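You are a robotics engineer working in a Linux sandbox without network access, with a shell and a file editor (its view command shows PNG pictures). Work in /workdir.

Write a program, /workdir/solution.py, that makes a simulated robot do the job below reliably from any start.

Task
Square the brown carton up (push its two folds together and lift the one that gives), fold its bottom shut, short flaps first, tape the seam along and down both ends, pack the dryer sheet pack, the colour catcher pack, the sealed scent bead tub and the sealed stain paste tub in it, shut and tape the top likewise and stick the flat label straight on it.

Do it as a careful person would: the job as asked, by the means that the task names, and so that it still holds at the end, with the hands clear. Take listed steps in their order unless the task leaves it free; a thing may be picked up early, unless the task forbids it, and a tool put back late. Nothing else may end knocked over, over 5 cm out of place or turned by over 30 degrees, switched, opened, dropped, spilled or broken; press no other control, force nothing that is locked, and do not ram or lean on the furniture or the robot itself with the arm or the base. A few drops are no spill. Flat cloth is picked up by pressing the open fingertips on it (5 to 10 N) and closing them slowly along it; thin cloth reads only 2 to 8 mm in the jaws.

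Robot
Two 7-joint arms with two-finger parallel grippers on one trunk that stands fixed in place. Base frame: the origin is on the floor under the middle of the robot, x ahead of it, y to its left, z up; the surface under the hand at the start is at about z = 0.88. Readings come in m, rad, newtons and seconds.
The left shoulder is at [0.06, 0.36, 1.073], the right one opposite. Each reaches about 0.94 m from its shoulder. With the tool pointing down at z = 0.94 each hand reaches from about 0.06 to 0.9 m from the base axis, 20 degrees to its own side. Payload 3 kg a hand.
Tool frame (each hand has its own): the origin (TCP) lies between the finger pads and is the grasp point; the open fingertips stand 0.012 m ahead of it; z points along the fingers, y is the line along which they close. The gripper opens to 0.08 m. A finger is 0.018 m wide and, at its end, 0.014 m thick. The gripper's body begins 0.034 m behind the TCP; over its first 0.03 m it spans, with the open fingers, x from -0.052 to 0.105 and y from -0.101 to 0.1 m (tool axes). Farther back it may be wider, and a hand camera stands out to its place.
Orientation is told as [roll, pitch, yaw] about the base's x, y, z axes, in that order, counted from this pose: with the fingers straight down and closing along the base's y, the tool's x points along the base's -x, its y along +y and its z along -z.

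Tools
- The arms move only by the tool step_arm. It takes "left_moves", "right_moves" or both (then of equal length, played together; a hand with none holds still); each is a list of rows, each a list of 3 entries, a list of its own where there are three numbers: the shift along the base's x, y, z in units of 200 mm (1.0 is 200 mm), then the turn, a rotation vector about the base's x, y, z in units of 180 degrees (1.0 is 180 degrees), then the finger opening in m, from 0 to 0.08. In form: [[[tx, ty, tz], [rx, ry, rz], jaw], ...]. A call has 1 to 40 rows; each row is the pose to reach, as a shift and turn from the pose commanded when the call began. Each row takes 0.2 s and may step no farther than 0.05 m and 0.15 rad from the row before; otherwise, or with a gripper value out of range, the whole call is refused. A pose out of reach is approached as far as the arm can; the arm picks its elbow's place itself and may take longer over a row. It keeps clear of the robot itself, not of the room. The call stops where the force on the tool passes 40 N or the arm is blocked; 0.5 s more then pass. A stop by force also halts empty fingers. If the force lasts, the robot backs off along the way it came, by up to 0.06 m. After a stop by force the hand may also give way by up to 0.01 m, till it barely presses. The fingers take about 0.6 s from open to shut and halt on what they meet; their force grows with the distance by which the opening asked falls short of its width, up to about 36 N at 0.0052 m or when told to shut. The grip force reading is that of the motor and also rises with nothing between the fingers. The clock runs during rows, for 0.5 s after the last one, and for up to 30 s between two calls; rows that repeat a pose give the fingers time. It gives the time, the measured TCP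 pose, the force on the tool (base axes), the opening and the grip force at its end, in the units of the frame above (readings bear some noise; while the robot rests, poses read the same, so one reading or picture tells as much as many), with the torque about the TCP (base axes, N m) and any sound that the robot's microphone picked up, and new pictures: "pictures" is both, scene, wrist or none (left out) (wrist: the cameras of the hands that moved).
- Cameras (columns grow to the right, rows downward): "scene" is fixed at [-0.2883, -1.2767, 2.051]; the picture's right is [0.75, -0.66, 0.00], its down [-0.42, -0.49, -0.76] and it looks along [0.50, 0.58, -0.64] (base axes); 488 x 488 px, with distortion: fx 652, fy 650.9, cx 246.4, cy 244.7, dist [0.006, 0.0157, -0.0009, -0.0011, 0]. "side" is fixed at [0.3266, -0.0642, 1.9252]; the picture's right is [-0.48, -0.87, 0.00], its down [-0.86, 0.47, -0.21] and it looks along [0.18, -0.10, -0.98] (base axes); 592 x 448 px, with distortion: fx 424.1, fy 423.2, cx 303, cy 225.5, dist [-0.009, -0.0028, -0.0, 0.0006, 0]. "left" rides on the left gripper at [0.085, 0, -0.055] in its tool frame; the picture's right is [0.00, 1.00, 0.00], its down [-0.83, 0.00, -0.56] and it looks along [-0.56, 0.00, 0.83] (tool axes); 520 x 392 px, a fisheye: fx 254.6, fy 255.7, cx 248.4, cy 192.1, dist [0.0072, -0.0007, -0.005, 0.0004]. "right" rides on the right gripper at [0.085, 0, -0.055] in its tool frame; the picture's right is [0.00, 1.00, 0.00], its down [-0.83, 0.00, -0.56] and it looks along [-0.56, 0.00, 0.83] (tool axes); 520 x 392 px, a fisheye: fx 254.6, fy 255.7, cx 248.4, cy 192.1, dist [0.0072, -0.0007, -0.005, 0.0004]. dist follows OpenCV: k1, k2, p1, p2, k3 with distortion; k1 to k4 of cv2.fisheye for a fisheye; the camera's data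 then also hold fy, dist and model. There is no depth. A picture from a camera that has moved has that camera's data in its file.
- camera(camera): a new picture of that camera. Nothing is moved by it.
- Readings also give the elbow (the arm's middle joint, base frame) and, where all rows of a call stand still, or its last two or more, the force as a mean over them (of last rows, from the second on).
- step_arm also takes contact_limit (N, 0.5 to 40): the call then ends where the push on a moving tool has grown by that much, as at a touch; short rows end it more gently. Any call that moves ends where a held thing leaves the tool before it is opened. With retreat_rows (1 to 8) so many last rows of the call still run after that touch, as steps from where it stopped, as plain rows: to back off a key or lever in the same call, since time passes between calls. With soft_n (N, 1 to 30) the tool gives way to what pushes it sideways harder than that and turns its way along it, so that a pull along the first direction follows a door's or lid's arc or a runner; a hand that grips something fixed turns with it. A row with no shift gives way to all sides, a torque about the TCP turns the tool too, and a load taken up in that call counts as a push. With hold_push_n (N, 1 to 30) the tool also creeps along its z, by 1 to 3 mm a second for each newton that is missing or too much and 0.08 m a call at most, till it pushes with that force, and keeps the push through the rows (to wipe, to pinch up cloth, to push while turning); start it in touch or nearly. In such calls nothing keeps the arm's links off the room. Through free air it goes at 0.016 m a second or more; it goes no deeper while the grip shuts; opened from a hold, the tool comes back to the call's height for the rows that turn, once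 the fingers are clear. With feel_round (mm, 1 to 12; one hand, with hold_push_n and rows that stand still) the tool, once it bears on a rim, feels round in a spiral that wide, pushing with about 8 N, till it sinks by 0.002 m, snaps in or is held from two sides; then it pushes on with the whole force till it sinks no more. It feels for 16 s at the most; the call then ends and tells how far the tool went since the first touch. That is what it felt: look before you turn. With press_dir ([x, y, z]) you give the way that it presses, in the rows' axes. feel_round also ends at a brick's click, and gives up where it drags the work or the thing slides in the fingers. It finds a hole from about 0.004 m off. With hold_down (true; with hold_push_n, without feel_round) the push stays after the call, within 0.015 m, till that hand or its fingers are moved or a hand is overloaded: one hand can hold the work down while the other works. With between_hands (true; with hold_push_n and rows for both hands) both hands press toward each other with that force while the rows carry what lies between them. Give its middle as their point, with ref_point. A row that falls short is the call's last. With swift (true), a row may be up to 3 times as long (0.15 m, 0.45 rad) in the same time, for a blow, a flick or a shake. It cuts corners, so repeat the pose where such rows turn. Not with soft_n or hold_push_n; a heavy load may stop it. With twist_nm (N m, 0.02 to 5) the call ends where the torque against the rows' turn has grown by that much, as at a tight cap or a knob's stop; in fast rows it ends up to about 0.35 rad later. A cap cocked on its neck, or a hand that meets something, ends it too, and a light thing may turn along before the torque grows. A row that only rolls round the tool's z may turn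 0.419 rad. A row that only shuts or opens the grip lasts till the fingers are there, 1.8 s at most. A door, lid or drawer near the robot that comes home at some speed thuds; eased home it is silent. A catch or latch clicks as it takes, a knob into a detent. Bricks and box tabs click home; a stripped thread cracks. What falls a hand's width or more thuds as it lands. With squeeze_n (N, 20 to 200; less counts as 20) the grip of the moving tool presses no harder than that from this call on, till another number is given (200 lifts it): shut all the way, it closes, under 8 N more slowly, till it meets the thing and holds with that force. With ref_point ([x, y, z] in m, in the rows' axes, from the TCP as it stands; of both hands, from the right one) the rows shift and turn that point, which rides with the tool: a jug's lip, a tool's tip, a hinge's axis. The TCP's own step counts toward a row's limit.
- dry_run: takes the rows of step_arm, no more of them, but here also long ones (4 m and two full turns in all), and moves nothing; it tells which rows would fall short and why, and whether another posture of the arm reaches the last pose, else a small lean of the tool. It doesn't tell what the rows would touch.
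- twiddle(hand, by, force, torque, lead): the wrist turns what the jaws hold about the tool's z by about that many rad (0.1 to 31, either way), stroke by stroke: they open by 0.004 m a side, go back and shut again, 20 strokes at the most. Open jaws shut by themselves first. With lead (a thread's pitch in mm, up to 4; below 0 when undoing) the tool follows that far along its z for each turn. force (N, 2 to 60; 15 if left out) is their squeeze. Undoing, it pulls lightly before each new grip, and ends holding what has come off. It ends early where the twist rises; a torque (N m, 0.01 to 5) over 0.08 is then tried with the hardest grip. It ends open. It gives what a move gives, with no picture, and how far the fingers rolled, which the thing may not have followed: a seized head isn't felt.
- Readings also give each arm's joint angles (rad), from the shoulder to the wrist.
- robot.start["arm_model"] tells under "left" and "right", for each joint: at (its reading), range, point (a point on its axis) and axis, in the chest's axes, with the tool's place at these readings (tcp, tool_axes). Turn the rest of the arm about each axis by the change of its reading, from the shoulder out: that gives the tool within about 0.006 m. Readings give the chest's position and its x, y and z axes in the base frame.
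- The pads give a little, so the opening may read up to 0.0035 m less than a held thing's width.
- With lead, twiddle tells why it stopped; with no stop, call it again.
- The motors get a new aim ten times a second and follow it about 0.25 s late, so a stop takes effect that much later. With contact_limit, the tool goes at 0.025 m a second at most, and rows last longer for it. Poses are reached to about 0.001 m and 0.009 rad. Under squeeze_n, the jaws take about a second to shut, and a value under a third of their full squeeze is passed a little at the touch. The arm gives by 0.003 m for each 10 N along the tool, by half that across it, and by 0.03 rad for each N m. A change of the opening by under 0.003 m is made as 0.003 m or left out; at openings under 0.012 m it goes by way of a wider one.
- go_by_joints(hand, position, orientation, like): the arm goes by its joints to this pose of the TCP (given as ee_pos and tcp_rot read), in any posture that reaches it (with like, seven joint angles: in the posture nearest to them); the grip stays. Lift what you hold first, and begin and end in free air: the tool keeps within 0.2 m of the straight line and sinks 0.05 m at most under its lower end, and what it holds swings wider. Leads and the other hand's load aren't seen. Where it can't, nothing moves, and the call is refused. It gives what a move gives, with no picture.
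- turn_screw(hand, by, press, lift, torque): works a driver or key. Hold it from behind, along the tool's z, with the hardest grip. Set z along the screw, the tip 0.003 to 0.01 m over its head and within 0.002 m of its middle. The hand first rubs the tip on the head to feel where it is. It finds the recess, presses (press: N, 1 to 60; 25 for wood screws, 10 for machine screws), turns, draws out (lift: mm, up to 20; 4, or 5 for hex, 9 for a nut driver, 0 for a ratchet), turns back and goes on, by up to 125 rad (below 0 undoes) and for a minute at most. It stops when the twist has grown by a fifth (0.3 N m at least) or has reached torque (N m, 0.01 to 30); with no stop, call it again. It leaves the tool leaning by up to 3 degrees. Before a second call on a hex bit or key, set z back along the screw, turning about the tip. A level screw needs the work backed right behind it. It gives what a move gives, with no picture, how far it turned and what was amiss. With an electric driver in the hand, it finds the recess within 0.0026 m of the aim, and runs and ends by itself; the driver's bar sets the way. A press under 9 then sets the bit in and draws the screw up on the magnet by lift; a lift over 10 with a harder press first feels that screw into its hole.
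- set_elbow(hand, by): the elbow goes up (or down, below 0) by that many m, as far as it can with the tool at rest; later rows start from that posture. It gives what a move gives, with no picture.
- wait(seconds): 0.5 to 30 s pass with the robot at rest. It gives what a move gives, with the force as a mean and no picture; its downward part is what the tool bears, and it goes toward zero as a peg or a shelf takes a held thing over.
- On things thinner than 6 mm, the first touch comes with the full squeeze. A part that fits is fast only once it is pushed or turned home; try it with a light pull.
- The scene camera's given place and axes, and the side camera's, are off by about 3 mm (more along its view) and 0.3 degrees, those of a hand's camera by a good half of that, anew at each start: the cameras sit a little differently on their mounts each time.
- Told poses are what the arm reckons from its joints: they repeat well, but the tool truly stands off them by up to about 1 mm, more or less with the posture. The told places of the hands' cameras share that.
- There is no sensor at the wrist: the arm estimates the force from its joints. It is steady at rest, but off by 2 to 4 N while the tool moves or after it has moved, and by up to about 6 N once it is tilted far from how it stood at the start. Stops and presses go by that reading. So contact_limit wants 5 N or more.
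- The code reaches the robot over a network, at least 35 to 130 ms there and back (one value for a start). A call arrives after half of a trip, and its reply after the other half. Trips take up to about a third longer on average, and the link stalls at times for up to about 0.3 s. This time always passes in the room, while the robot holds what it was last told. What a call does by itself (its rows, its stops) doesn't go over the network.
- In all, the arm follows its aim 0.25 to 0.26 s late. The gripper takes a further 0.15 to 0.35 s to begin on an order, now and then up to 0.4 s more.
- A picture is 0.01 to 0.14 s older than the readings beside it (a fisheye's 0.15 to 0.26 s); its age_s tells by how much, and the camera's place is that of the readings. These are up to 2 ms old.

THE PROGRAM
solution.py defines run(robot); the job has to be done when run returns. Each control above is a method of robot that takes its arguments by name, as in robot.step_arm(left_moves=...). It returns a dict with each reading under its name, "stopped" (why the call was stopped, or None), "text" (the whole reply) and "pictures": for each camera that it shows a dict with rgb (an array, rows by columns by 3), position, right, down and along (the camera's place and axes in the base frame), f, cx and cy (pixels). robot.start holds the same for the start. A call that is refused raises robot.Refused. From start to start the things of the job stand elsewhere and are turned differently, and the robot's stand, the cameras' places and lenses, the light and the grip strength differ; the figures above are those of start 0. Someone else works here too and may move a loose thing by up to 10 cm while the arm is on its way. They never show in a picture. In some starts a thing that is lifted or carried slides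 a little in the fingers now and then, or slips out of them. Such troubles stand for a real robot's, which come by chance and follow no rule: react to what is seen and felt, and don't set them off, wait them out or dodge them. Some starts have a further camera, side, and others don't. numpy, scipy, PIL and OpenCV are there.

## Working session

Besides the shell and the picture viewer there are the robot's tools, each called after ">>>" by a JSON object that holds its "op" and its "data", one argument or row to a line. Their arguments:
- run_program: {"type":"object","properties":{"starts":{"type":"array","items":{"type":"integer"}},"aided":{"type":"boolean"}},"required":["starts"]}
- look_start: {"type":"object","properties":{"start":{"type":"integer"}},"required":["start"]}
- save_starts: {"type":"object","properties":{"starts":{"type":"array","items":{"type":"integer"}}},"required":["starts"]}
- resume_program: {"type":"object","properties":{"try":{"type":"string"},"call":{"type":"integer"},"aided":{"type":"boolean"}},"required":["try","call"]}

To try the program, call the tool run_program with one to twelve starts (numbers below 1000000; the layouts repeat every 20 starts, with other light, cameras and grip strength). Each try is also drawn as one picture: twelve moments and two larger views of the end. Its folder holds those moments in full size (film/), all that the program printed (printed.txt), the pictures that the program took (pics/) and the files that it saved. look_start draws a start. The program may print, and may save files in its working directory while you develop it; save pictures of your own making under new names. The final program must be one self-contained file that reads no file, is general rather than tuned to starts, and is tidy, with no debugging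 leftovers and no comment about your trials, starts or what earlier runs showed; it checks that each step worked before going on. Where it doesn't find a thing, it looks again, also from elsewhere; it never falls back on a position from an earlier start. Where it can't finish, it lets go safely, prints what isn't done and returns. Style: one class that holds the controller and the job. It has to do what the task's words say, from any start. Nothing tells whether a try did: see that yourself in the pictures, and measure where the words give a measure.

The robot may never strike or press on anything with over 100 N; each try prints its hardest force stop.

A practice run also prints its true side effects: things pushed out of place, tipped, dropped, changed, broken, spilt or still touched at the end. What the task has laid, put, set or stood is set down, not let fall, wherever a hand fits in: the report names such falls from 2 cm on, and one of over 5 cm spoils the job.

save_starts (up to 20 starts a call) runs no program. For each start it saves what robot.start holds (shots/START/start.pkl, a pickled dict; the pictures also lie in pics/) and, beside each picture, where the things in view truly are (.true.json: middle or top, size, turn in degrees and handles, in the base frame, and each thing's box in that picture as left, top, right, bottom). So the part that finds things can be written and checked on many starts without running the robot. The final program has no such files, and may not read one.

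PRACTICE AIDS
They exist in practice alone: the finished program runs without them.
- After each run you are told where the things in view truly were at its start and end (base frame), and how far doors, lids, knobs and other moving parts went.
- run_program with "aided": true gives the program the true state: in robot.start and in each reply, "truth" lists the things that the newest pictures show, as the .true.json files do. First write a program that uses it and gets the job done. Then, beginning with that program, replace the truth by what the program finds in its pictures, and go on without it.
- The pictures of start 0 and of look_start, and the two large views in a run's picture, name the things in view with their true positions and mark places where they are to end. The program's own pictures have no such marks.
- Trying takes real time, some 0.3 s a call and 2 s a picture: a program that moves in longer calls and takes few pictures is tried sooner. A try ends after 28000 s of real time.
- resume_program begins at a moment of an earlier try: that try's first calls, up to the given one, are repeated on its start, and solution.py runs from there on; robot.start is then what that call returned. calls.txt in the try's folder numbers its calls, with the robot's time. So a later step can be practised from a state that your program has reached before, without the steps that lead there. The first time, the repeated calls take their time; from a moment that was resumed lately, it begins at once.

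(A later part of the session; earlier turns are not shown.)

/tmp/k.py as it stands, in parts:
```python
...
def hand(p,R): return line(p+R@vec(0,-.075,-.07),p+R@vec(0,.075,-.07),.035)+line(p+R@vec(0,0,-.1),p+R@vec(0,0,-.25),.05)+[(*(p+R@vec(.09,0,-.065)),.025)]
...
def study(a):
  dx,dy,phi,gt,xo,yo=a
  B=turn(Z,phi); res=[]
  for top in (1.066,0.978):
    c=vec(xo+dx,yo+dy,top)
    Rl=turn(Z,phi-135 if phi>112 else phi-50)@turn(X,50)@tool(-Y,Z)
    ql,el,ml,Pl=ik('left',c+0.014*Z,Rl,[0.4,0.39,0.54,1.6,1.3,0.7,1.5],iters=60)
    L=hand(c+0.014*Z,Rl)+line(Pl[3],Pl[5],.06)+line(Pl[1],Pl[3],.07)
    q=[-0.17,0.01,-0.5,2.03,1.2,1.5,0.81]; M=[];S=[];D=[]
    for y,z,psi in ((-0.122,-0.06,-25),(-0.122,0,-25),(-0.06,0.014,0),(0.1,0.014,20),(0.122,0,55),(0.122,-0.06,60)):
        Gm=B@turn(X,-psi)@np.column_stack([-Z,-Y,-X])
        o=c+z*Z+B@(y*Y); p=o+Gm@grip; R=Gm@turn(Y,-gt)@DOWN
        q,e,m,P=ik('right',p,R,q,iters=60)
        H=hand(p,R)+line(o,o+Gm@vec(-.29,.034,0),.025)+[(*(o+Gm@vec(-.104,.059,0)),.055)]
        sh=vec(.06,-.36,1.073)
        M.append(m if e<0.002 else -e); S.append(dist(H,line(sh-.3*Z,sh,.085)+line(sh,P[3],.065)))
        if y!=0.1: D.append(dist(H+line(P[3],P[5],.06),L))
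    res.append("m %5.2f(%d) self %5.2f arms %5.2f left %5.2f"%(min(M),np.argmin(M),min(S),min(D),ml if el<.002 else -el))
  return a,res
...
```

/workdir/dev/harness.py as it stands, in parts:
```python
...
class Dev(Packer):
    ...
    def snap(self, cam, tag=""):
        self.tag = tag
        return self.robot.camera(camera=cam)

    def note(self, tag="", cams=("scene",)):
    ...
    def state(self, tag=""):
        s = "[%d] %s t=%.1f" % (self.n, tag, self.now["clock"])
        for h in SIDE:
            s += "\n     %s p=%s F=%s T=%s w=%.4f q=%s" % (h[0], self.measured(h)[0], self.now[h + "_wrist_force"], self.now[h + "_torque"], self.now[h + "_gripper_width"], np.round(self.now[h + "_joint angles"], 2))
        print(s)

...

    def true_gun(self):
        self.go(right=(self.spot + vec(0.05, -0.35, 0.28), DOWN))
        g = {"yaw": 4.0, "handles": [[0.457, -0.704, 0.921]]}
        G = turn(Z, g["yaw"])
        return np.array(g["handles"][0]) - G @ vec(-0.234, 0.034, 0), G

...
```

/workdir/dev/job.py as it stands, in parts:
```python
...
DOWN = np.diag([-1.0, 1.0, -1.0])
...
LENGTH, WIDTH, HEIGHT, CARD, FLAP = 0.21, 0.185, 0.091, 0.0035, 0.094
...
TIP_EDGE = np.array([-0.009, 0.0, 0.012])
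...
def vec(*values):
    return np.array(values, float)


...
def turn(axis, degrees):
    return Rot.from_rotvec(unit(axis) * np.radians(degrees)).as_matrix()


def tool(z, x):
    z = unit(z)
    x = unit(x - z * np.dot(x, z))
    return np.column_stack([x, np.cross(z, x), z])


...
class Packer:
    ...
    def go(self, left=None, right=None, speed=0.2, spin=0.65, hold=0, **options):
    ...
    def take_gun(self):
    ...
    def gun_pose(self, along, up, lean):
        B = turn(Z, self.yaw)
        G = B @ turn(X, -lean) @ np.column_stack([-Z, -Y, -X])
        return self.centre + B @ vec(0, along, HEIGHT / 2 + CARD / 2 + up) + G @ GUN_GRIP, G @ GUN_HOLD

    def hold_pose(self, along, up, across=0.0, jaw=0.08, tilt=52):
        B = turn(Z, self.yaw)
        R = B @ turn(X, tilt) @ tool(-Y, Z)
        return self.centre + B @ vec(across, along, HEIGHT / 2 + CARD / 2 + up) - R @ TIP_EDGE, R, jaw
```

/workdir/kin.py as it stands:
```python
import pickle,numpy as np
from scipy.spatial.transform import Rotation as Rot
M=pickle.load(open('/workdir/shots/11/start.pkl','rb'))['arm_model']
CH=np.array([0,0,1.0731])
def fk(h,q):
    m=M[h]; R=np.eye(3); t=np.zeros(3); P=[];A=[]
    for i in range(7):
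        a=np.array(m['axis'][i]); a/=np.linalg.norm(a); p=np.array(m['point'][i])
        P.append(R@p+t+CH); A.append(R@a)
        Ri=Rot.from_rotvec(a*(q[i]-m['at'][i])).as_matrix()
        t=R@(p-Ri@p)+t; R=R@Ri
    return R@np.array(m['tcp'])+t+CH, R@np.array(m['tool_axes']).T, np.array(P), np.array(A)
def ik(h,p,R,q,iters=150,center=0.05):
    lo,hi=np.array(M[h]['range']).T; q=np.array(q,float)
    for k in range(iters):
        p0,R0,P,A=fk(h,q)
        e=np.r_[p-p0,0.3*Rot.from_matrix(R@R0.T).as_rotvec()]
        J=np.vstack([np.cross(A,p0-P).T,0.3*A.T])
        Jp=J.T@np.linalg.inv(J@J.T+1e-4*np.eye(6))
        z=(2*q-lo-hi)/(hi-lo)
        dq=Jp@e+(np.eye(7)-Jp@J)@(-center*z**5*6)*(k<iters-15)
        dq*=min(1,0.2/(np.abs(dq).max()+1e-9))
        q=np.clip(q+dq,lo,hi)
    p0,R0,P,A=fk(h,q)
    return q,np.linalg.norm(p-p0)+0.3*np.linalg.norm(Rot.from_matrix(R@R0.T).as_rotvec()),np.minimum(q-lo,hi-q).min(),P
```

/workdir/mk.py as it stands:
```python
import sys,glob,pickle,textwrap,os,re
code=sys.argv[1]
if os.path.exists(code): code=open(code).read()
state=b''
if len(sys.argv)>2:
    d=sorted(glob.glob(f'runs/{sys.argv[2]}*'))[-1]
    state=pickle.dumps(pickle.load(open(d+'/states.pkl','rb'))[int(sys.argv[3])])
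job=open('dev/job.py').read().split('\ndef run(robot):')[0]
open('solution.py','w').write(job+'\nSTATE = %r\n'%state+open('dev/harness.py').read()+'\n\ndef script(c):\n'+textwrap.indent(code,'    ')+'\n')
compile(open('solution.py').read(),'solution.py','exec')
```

```bash
cd /workdir && python3 - <<'E'
s=open('/tmp/k.py').read()
s=s.replace("Rl=turn(Z,phi-135 if phi>112 else phi-50)@turn(X,50)@tool(-Y,Z)","Rl=turn(Z,min(0,phi-125))@turn(X,50)@tool(-Y,Z); cl=c+0.014*Z+B@(0.03*Y)")
s=s.replace("ik('left',c+0.014*Z,","ik('left',cl,").replace("hand(c+0.014*Z,Rl)","hand(cl,Rl)")
s=s.replace("((-0.122,-0.06,-25),(-0.122,0,-25),(-0.06,0.014,0),(0.1,0.014,20),(0.122,0,55),(0.122,-0.06,60))","((-0.122,-0.055,-25),(-0.122,0,-20),(-0.095,0.014,-10),(0.1,0.014,20),(0.122,0,55),(0.122,-0.055,55))")
s=s[:s.index("  A=[(dx")]+'''  A=[(dx,dy,phi,gt,xo,yo) for dx,dy,xo,yo,phi in ((-.1,.05,.56,-.32,130),(-.1,.15,.56,-.38,130),(-.05,0,.54,-.30,125),(0,0,.52,-.28,120),(0,.2,.52,-.38,115),(.067,.154,.52,-.38,105)) for gt in (-15,0,15)]
  for a,r in Pool().map(study,A): print(a,*r,sep=' | ')
'''
open('/tmp/k.py','w').write(s)
E
python3 /tmp/k.py; cat > /tmp/k2.py <<'E'
import sys; sys.path.insert(0,'dev'); sys.path.insert(0,'.')
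from kin import *
from job import *
np.set_printoptions(precision=2,suppress=True,linewidth=200)
print(M['left']['range'])
for c in (vec(.52,-.27,1.08),vec(.55,-.32,1.08),vec(.42,-.12,1.08)):
  for tilt in (50,65,90):
    out=[]
    for sgn in (-1,1):
        q=[1.18,0.6,-0.35,1.39,0.89,0.82,1.94]
        for yaw in range(0,190*sgn,10*sgn):
            q,e,m,P=ik('left',c,turn(Z,yaw)@turn(X,tilt)@tool(-Y,Z),q,iters=50)
            if e>.002 and yaw: break
        out.append((yaw-10*sgn,str(q)))
    print(c,tilt,out)
E
python3 /tmp/k2.py
```

```text
(-0.1, 0.05, 130, -15, 0.56, -0.32) | m  0.39(3) self  0.06 arms -0.02 left  0.21 | m  0.53(3) self  0.06 arms -0.01 left  0.36
(-0.1, 0.05, 130, 0, 0.56, -0.32) | m  0.51(1) self  0.08 arms -0.02 left  0.21 | m  0.64(5) self  0.08 arms -0.01 left  0.36
(-0.1, 0.05, 130, 15, 0.56, -0.32) | m  0.53(1) self  0.10 arms -0.01 left  0.21 | m  0.54(5) self  0.08 arms -0.01 left  0.36
(-0.1, 0.15, 130, -15, 0.56, -0.38) | m  0.45(4) self  0.05 arms -0.01 left  0.23 | m  0.59(3) self  0.05 arms -0.01 left  0.42
(-0.1, 0.15, 130, 0, 0.56, -0.38) | m  0.49(1) self  0.07 arms -0.02 left  0.23 | m  0.55(5) self  0.06 arms -0.01 left  0.42
(-0.1, 0.15, 130, 15, 0.56, -0.38) | m  0.49(1) self  0.09 arms -0.02 left  0.23 | m  0.44(5) self  0.06 arms -0.01 left  0.42
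(-0.05, 0, 125, -15, 0.54, -0.3) | m  0.42(3) self  0.07 arms -0.03 left  0.18 | m  0.55(3) self  0.07 arms -0.01 left  0.31
(-0.05, 0, 125, 0, 0.54, -0.3) | m  0.44(1) self  0.09 arms -0.04 left  0.18 | m  0.61(0) self  0.09 arms -0.01 left  0.31
(-0.05, 0, 125, 15, 0.54, -0.3) | m  0.42(1) self  0.11 arms -0.04 left  0.18 | m  0.58(5) self  0.10 arms -0.01 left  0.31
(0, 0, 120, -15, 0.52, -0.28) | m  0.41(1) self  0.06 arms -0.02 left  0.28 | m  0.54(0) self  0.06 arms -0.01 left  0.40
(0, 0, 120, 0, 0.52, -0.28) | m  0.35(1) self  0.08 arms -0.03 left  0.28 | m  0.51(0) self  0.08 arms -0.01 left  0.40
(0, 0, 120, 15, 0.52, -0.28) | m -0.01(0) self  0.10 arms -0.03 left  0.28 | m  0.45(0) self  0.08 arms -0.02 left  0.40
(0, 0.2, 115, -15, 0.52, -0.38) | m  0.45(0) self  0.06 arms -0.01 left  0.42 | m  0.45(5) self  0.05 arms -0.01 left  0.59
(0, 0.2, 115, 0, 0.52, -0.38) | m  0.36(5) self  0.09 arms -0.01 left  0.42 | m  0.32(5) self  0.05 arms -0.01 left  0.59
(0, 0.2, 115, 15, 0.52, -0.38) | m  0.19(0) self  0.09 arms -0.01 left  0.42 | m  0.18(5) self  0.05 arms -0.01 left  0.59
(0.067, 0.154, 105, -15, 0.52, -0.38) | m  0.33(0) self  0.10 arms -0.01 left  0.50 | m  0.44(0) self  0.10 arms -0.01 left  0.61
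(0.067, 0.154, 105, 0, 0.52, -0.38) | m -2.37(2) self  0.13 arms -0.01 left  0.50 | m -2.04(5) self  0.10 arms -0.01 left  0.61
(0.067, 0.154, 105, 15, 0.52, -0.38) | m -0.04(0) self  0.12 arms -0.01 left  0.50 | m -0.03(0) self  0.10 arms -0.01 left  0.61
[[-2.86234, 2.86234], [-1.72788, 1.72788], [-2.86234, 2.86234], [0.10472, 3.03687], [-2.86234, 2.86234], [-0.57596, 3.12414], [-3.64774, 2.07694]]
[ 0.52 -0.27  1.08] 50 [(-50, '[0.69 1.01 0.21 0.59 0.5  1.69 1.37]'), (10, '[ 1.8   0.86 -1.2   1.56  1.44  0.85  2.08]')]
[ 0.52 -0.27  1.08] 65 [(-50, '[0.72 1.04 0.34 0.49 0.14 1.68 1.45]'), (0, '[ 1.7   1.05 -1.39  1.32  1.4   1.3   2.08]')]
[ 0.52 -0.27  1.08] 90 [(0, '[ 1.09  1.14 -0.79  0.34  0.72  1.75  2.08]'), (0, '[ 1.17  1.12 -0.96  0.46  0.84  1.72  2.08]')]
[ 0.55 -0.32  1.08] 50 [(-20, '[ 0.84  1.15 -0.15  0.38  0.82  1.44  1.8 ]'), (10, '[ 1.62  1.04 -1.2   1.25  1.49  0.94  2.08]')]
[ 0.55 -0.32  1.08] 65 [(-10, '[ 1.02  1.03 -0.45  0.58  0.79  1.4   1.96]'), (0, '[ 1.43  1.17 -1.33  0.88  1.44  1.35  2.08]')]
[ 0.55 -0.32  1.08] 90 [(0, '[ 1.    0.95 -0.12  0.64  0.1   1.5   2.08]'), (0, '[ 1.04  0.96 -0.22  0.64  0.17  1.5   2.08]')]
[ 0.42 -0.12  1.08] 50 [(-170, '[ 1.07  0.59 -0.02  1.19 -0.34  1.96 -0.55]'), (10, '[ 0.43 -0.05  0.54  2.32  0.8   0.26  2.08]')]
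[ 0.42 -0.12  1.08] 65 [(-170, '[ 1.02  0.4  -0.02  1.47 -0.22  1.65 -0.54]'), (0, '[ 1.22 -0.01 -0.32  2.18  0.35  0.61  2.08]')]
[ 0.42 -0.12  1.08] 90 [(-170, '[ 0.97  0.15 -0.05  1.85  0.01  1.14 -0.65]'), (10, '[ 2.03  1.38 -1.9   1.75  1.31  1.85  2.08]')]
```

```bash
cd /workdir
python3 - <<'E'
s=open('dev/job.py').read()
import re
s=re.sub(r'GUN_GRIP = .*','GUN_GRIP = vec(-0.186, 0.034, 0.0)',s,1)
s=re.sub(r'GUN_HOLD = .*','GUN_HOLD = DOWN',s,1)
s=s[:s.index("    def hold_pose")]+'''    def hold_pose(self, along, up, across=0.0, jaw=0.08, tilt=50, yaw=-145):
        B = turn(Z, self.yaw)
        R = turn(Z, self.yaw + yaw) @ turn(X, tilt) @ tool(-Y, Z)
        return self.centre + B @ vec(across, along, HEIGHT / 2 + CARD / 2 + up) - R @ TIP_EDGE, R, jaw

    def slide(self, goal, yaw):
        def pose(centre, yaw, up):
            return centre + (HEIGHT / 2 + CARD / 2 + 0.012 + up) * Z, turn(Z, yaw) @ tool(-Z, -Y), 0.08

        goal = vec(*goal[:2], self.centre[2])
        self.go(right=pose(self.centre, self.yaw, 0.075))
        self.go(right=pose(self.centre, self.yaw, -0.005), speed=0.05)
        self.note("pressed")
        self.go(right=pose(goal, yaw, -0.005), speed=0.06, spin=0.35)
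        self.note("slid")
        self.go(right=pose(goal, yaw, 0.08), speed=0.06)
        self.centre, self.yaw = goal, yaw
'''
open('dev/job.py','w').write(s)
s=open('dev/harness.py').read()
s=s.replace('''    def true_gun''','''    def true_carton(self):
        T = {t["name"]: t for t in self.snap("scene")["truth"]}
        b = T["brown carton"]
        yaw = b["yaw"] + 90
        self.yaw += (yaw - self.yaw + 90) % 180 - 90
        self.centre = vec(*T["brown carton inside"]["centre" if "centre" in T["brown carton inside"] else "top"][:2], b["centre"][2])

    def true_gun''')
open('dev/harness.py','w').write(s)
import pickle
print(pickle.load(open('runs/030_start11/shots.pkl','rb'))[-1][3]['brown carton inside'])
E
cat > /tmp/s.py <<'E'
c.yaw=0
c.go(left=[(c.aim["left"][0]+0.08*Z,),(c.aim["left"][0]+vec(0,0.15,0.12),)],speed=0.1)
c.find_carton()
c.slide(vec(0.49,-0.30),-55); c.note("free")
c.take_gun(); c.note("lifted",("scene","right"))
c.yaw+=180; c.find_carton()
c.go(left=c.hold_pose(0.05,0.08)); c.note("above",("scene","left"))
c.go(left=c.hold_pose(0.05,-0.01),speed=0.04); c.note("held",("scene","left"))
c.find_carton()
c.go(right=[(c.gun_pose(-0.16,0.05,-25)[0]+vec(0,-0.12,0),c.gun_pose(-0.16,0.05,-25)[1]),c.gun_pose(-0.15,0.03,-25)]); c.note("up",("scene","left","right")); c.state()
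c.go(right=c.gun_pose(-0.135,-0.06,-25)); c.note("by wall"); c.state()
c.quiet=True
for k in range(12):
    c.go(right=c.gun_pose(-0.123+0.001*k,-0.06+0.002*(k%2),-25),speed=0.02,hold=4); c.note("wall %s T %s w %s"%(k,c.now["right_torque"],c.now["right_gripper_width"]))
E
python3 mk.py /tmp/s.py 030 82
```

```text
{'name': 'brown carton inside', 'top': [0.505, -0.326, 1.059], 'size': [0.198, 0.173], 'yaw': -93.0}<stdin>:3: DeprecationWarning: 'count' is passed as positional argument
<stdin>:4: DeprecationWarning: 'count' is passed as positional argument
```

>>> {"op": "resume_program", "data": {
  "try": "030_start11",
  "call": 82,
  "aided": true
}}

```text
start 11: the program ran to its end; ended at 191 s after 44 calls; force stops 0; side effects: welcome tape is still touched; welcome back bottom is still touched; welcome front bottom is still touched; picture: runs/039_start11/film.png
truly, at the start (base frame, m): brown carton middle [0.553, -0.233, 0.882], turned -89.0 degrees; dryer sheet pack middle [0.52, 0.075, 0.917], turned -90.0 degrees; brown carton inside top [0.513, -0.234, 0.976], turned -89.0 degrees; colour catcher pack middle [0.52, -0.035, 0.915], turned -90.0 degrees; sealed scent bead tub middle [0.44, 0.075, 0.916], turned -90.0 degrees; sealed stain paste tub middle [0.44, -0.035, 0.912], turned -90.0 degrees; flat label middle [0.64, 0.02, 0.967], turned -90.0 degrees; label feeder middle [0.666, 0.02, 0.929], turned -90.0 degrees; supplies work board middle [0.565, 0.02, 0.886], turned -90.0 degrees; brown carton back bottom flap middle [0.464, -0.42, 0.892], turned to 0.0 degrees (shut 90.0, open 0.0); brown carton back wall middle [0.557, -0.418, 0.892], turned to 178.0 degrees (shut 90.0, open 0.0); brown carton right bottom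 flap middle [0.469, -0.433, 0.885], turned to -0.0 degrees (shut 90.0, open 0.0); brown carton right wall middle [0.557, -0.431, 0.885], turned to 2.0 degrees (shut 90.0, open 0.0); brown carton back top flap middle [0.65, -0.416, 0.892], turned to 0.0 degrees (shut 90.0, open 0.0); brown carton right top flap middle [0.646, -0.429, 0.885], turned to -0.0 degrees (shut 90.0, open 0.0); brown carton front bottom flap middle [0.46, -0.235, 0.882], turned to 0.0 degrees (shut 90.0, open 0.0)
truly, at the end (base frame, m): brown carton middle [0.405, -0.238, 1.019], turned -120.0 degrees; dryer sheet pack middle [0.52, 0.075, 0.917], turned -90.0 degrees; brown carton inside top [0.486, -0.284, 1.059], turned -120.0 degrees; colour catcher pack middle [0.52, -0.035, 0.915], turned -90.0 degrees; sealed scent bead tub middle [0.44, 0.075, 0.916], turned -90.0 degrees; sealed stain paste tub middle [0.44, -0.035, 0.912], turned -90.0 degrees; flat label middle [0.64, 0.02, 0.967], turned -90.0 degrees; brown carton right bottom flap middle [0.457, -0.34, 1.061], turned to 89.7 degrees (shut 90.0, open 0.0); brown carton back bottom flap middle [0.524, -0.313, 1.067], turned to 87.1 degrees (shut 90.0, open 0.0); red tape gun middle [0.635, -0.117, 1.112], turned -82.0 degrees; brown carton front bottom flap middle [0.445, -0.261, 1.066], turned to 88.3 degrees (shut 90.0, open 0.0); brown carton right wall middle [0.432, -0.38, 1.019], turned to 87.9 degrees (shut 90.0, open 0.0); brown carton left bottom flap middle [0.513, -0.234, 1.061], turned to 89.7 degrees (shut 90.0, open 0.0); brown carton back wall middle [0.565, -0.336, 1.019], turned to 92.1 degrees (shut 90.0, open 0.0); brown carton right top flap middle [0.432, -0.38, 0.93], turned to -0.0 degrees (shut 90.0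, open 0.0); brown carton left wall middle [0.538, -0.194, 1.019], turned to 87.9 degrees (shut 90.0, open 0.0)
truly, parts that move: brown carton back bottom flap turns from 90 (shut) to 0 (open) degrees: 0 at the start, 0 to 90.2 on the way, 87.1 at the end; brown carton back wall turns from 90 (shut) to 0 (open) degrees: 178 at the start, 88.1 to 178 on the way, 92.1 at the end; brown carton right bottom flap turns from 90 (shut) to 0 (open) degrees: -0 at the start, -0 to 90 on the way, 89.7 at the end; brown carton right wall turns from 90 (shut) to 0 (open) degrees: 2 at the start, 2 to 91.9 on the way, 87.9 at the end; brown carton back top flap turns from 90 (shut) to 0 (open) degrees: 0 at the start, -2.5 to 0 on the way, -2.5 at the end; brown carton right top flap turns from 90 (shut) to 0 (open) degrees: -0 at the start, -0 to -0 on the way, -0 at the end; brown carton front bottom flap turns from 90 (shut) to 0 (open) degrees: 0 at the start, 0 to 90.2 on the way, 88.3 at the end; brown carton left bottom flap turns from 90 (shut) to 0 (open) degrees: 89.8 at the start, 87.7 to 90 on the way, 89.7 at the end
 0.2, 0.29] w=0.0794 q=[ 1.43  0.64 -0.6   1.42  1.08  0.79  1.94]
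     r p=[ 0.5848 -0.4241  1.225 ] F=[-1.7, -0.6, -6.4] T=[0.03, 0.22, -0.21] w=0.0220 q=[-0.13  0.81 -0.19  0.47  0.34  2.74  0.35]
   [113] right hand out of reach, approached as far as the arm can: row 8 (row 8: the arm would meet the other arm; short by 0.029 m and 0.07 rad) | the right forearm leant on something, up to 6 N
[114] by wall [0.404, -0.235, 1.019] -120.0 90 a=87.9 bB=90 fB=90 lB=90 rB=90 F [-6.  2. 17.] [ 3. -4. -2.] err [-1  1 10] [0 0 0] gun [46. 17. 16.] 0.022
[114]  t=169.5
     l p=[ 0.4685 -0.3288  1.0809] F=[-6.0, 2.5, 16.6] T=[0.04, 0.28, 0.34] w=0.0799 q=[ 1.44  0.64 -0.6   1.43  1.08  0.78  1.94]
     r p=[ 0.6274 -0.1561  1.1746] F=[2.8, -3.6, -2.3] T=[-0.62, -0.66, 0.31] w=0.0220 q=[-0.37  1.2   1.22  0.77  0.33  2.25  1.87]
   [115] the right wrist leant on something, up to 36 N | stopped in row 13 (right hand): the arm was blocked; the commanded pose is now the measured one
[115] wall 0 T [0.0, -0.12, -0.31] w 0.022 None None None a=0.0  F [-1. -2.  4.] [-3.  2. -3.] err [ 0  0 12] [0 0 0]
   [116] the right wrist leant on something, up to 28 N
[116] wall 1 T [-0.1, 0.0, -0.35] w 0.022 None None None a=0.0  F [-1. -2.  5.] [-2.  0. -4.] err [ 1  0 12] [ 0 -1 -1]
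[117] wall 2 T [-0.03, -0.01, -0.16] w 0.022 None None None a=0.0  F [-1. -2.  5.] [-0.  1. -4.] err [ 1  0 12] [ 0  0 -1]
[118] wall 3 T [0.03, 0.17, -0.22] w 0.022 None None None a=0.0  F [-1. -2.  5.] [-1.  1. -5.] err [ 1  0 12] [ 0  0 -2]
[119] wall 4 T [0.08, -0.03, -0.49] w 0.022 None None None a=0.0  F [-1. -2.  5.] [-3.  1. -4.] err [ 1  0 12] [ 0  0 -1]
[120] wall 5 T [0.19, -0.06, -0.39] w 0.022 None None None a=0.0  F [-1. -2.  5.] [-0.  1. -4.] err [ 1  0 12] [ 0  0 -2]
[121] wall 6 T [0.31, -0.15, -0.18] w 0.022 None None None a=0.0  F [-1. -2.  5.] [ 1.  4. -3.] err [ 1  0 12] [ 0  0 -1]
[122] wall 7 T [0.32, -0.26, -0.31] w 0.022 None None None a=0.0  F [-1. -2.  6.] [-1.  4. -3.] err [ 0 -1 12] [ 0  0 -1]
[123] wall 8 T [0.48, -0.29, -0.17] w 0.022 None None None a=0.0  F [-1. -2.  6.] [ 0.  4. -3.] err [ 0 -1 12] [ 0  0 -1]
[124] wall 9 T [0.77, -0.29, 0.01] w 0.022 None None None a=0.0  F [-2. -3.  6.] [ 2.  5. -5.] err [ 0 -1 12] [ 0  0 -1]
[125] wall 10 T [0.78, -0.15, -0.09] w 0.022 None None None a=0.0  F [-2. -3.  6.] [ 2.  4. -5.] err [ 0 -1 12] [ 0  1 -1]
[126] wall 11 T [0.79, -0.03, -0.02] w 0.022 None None None a=0.0  F [-2. -3.  6.] [ 2.  5. -7.] err [-1 -1 12] [ 0  1 -2]
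```

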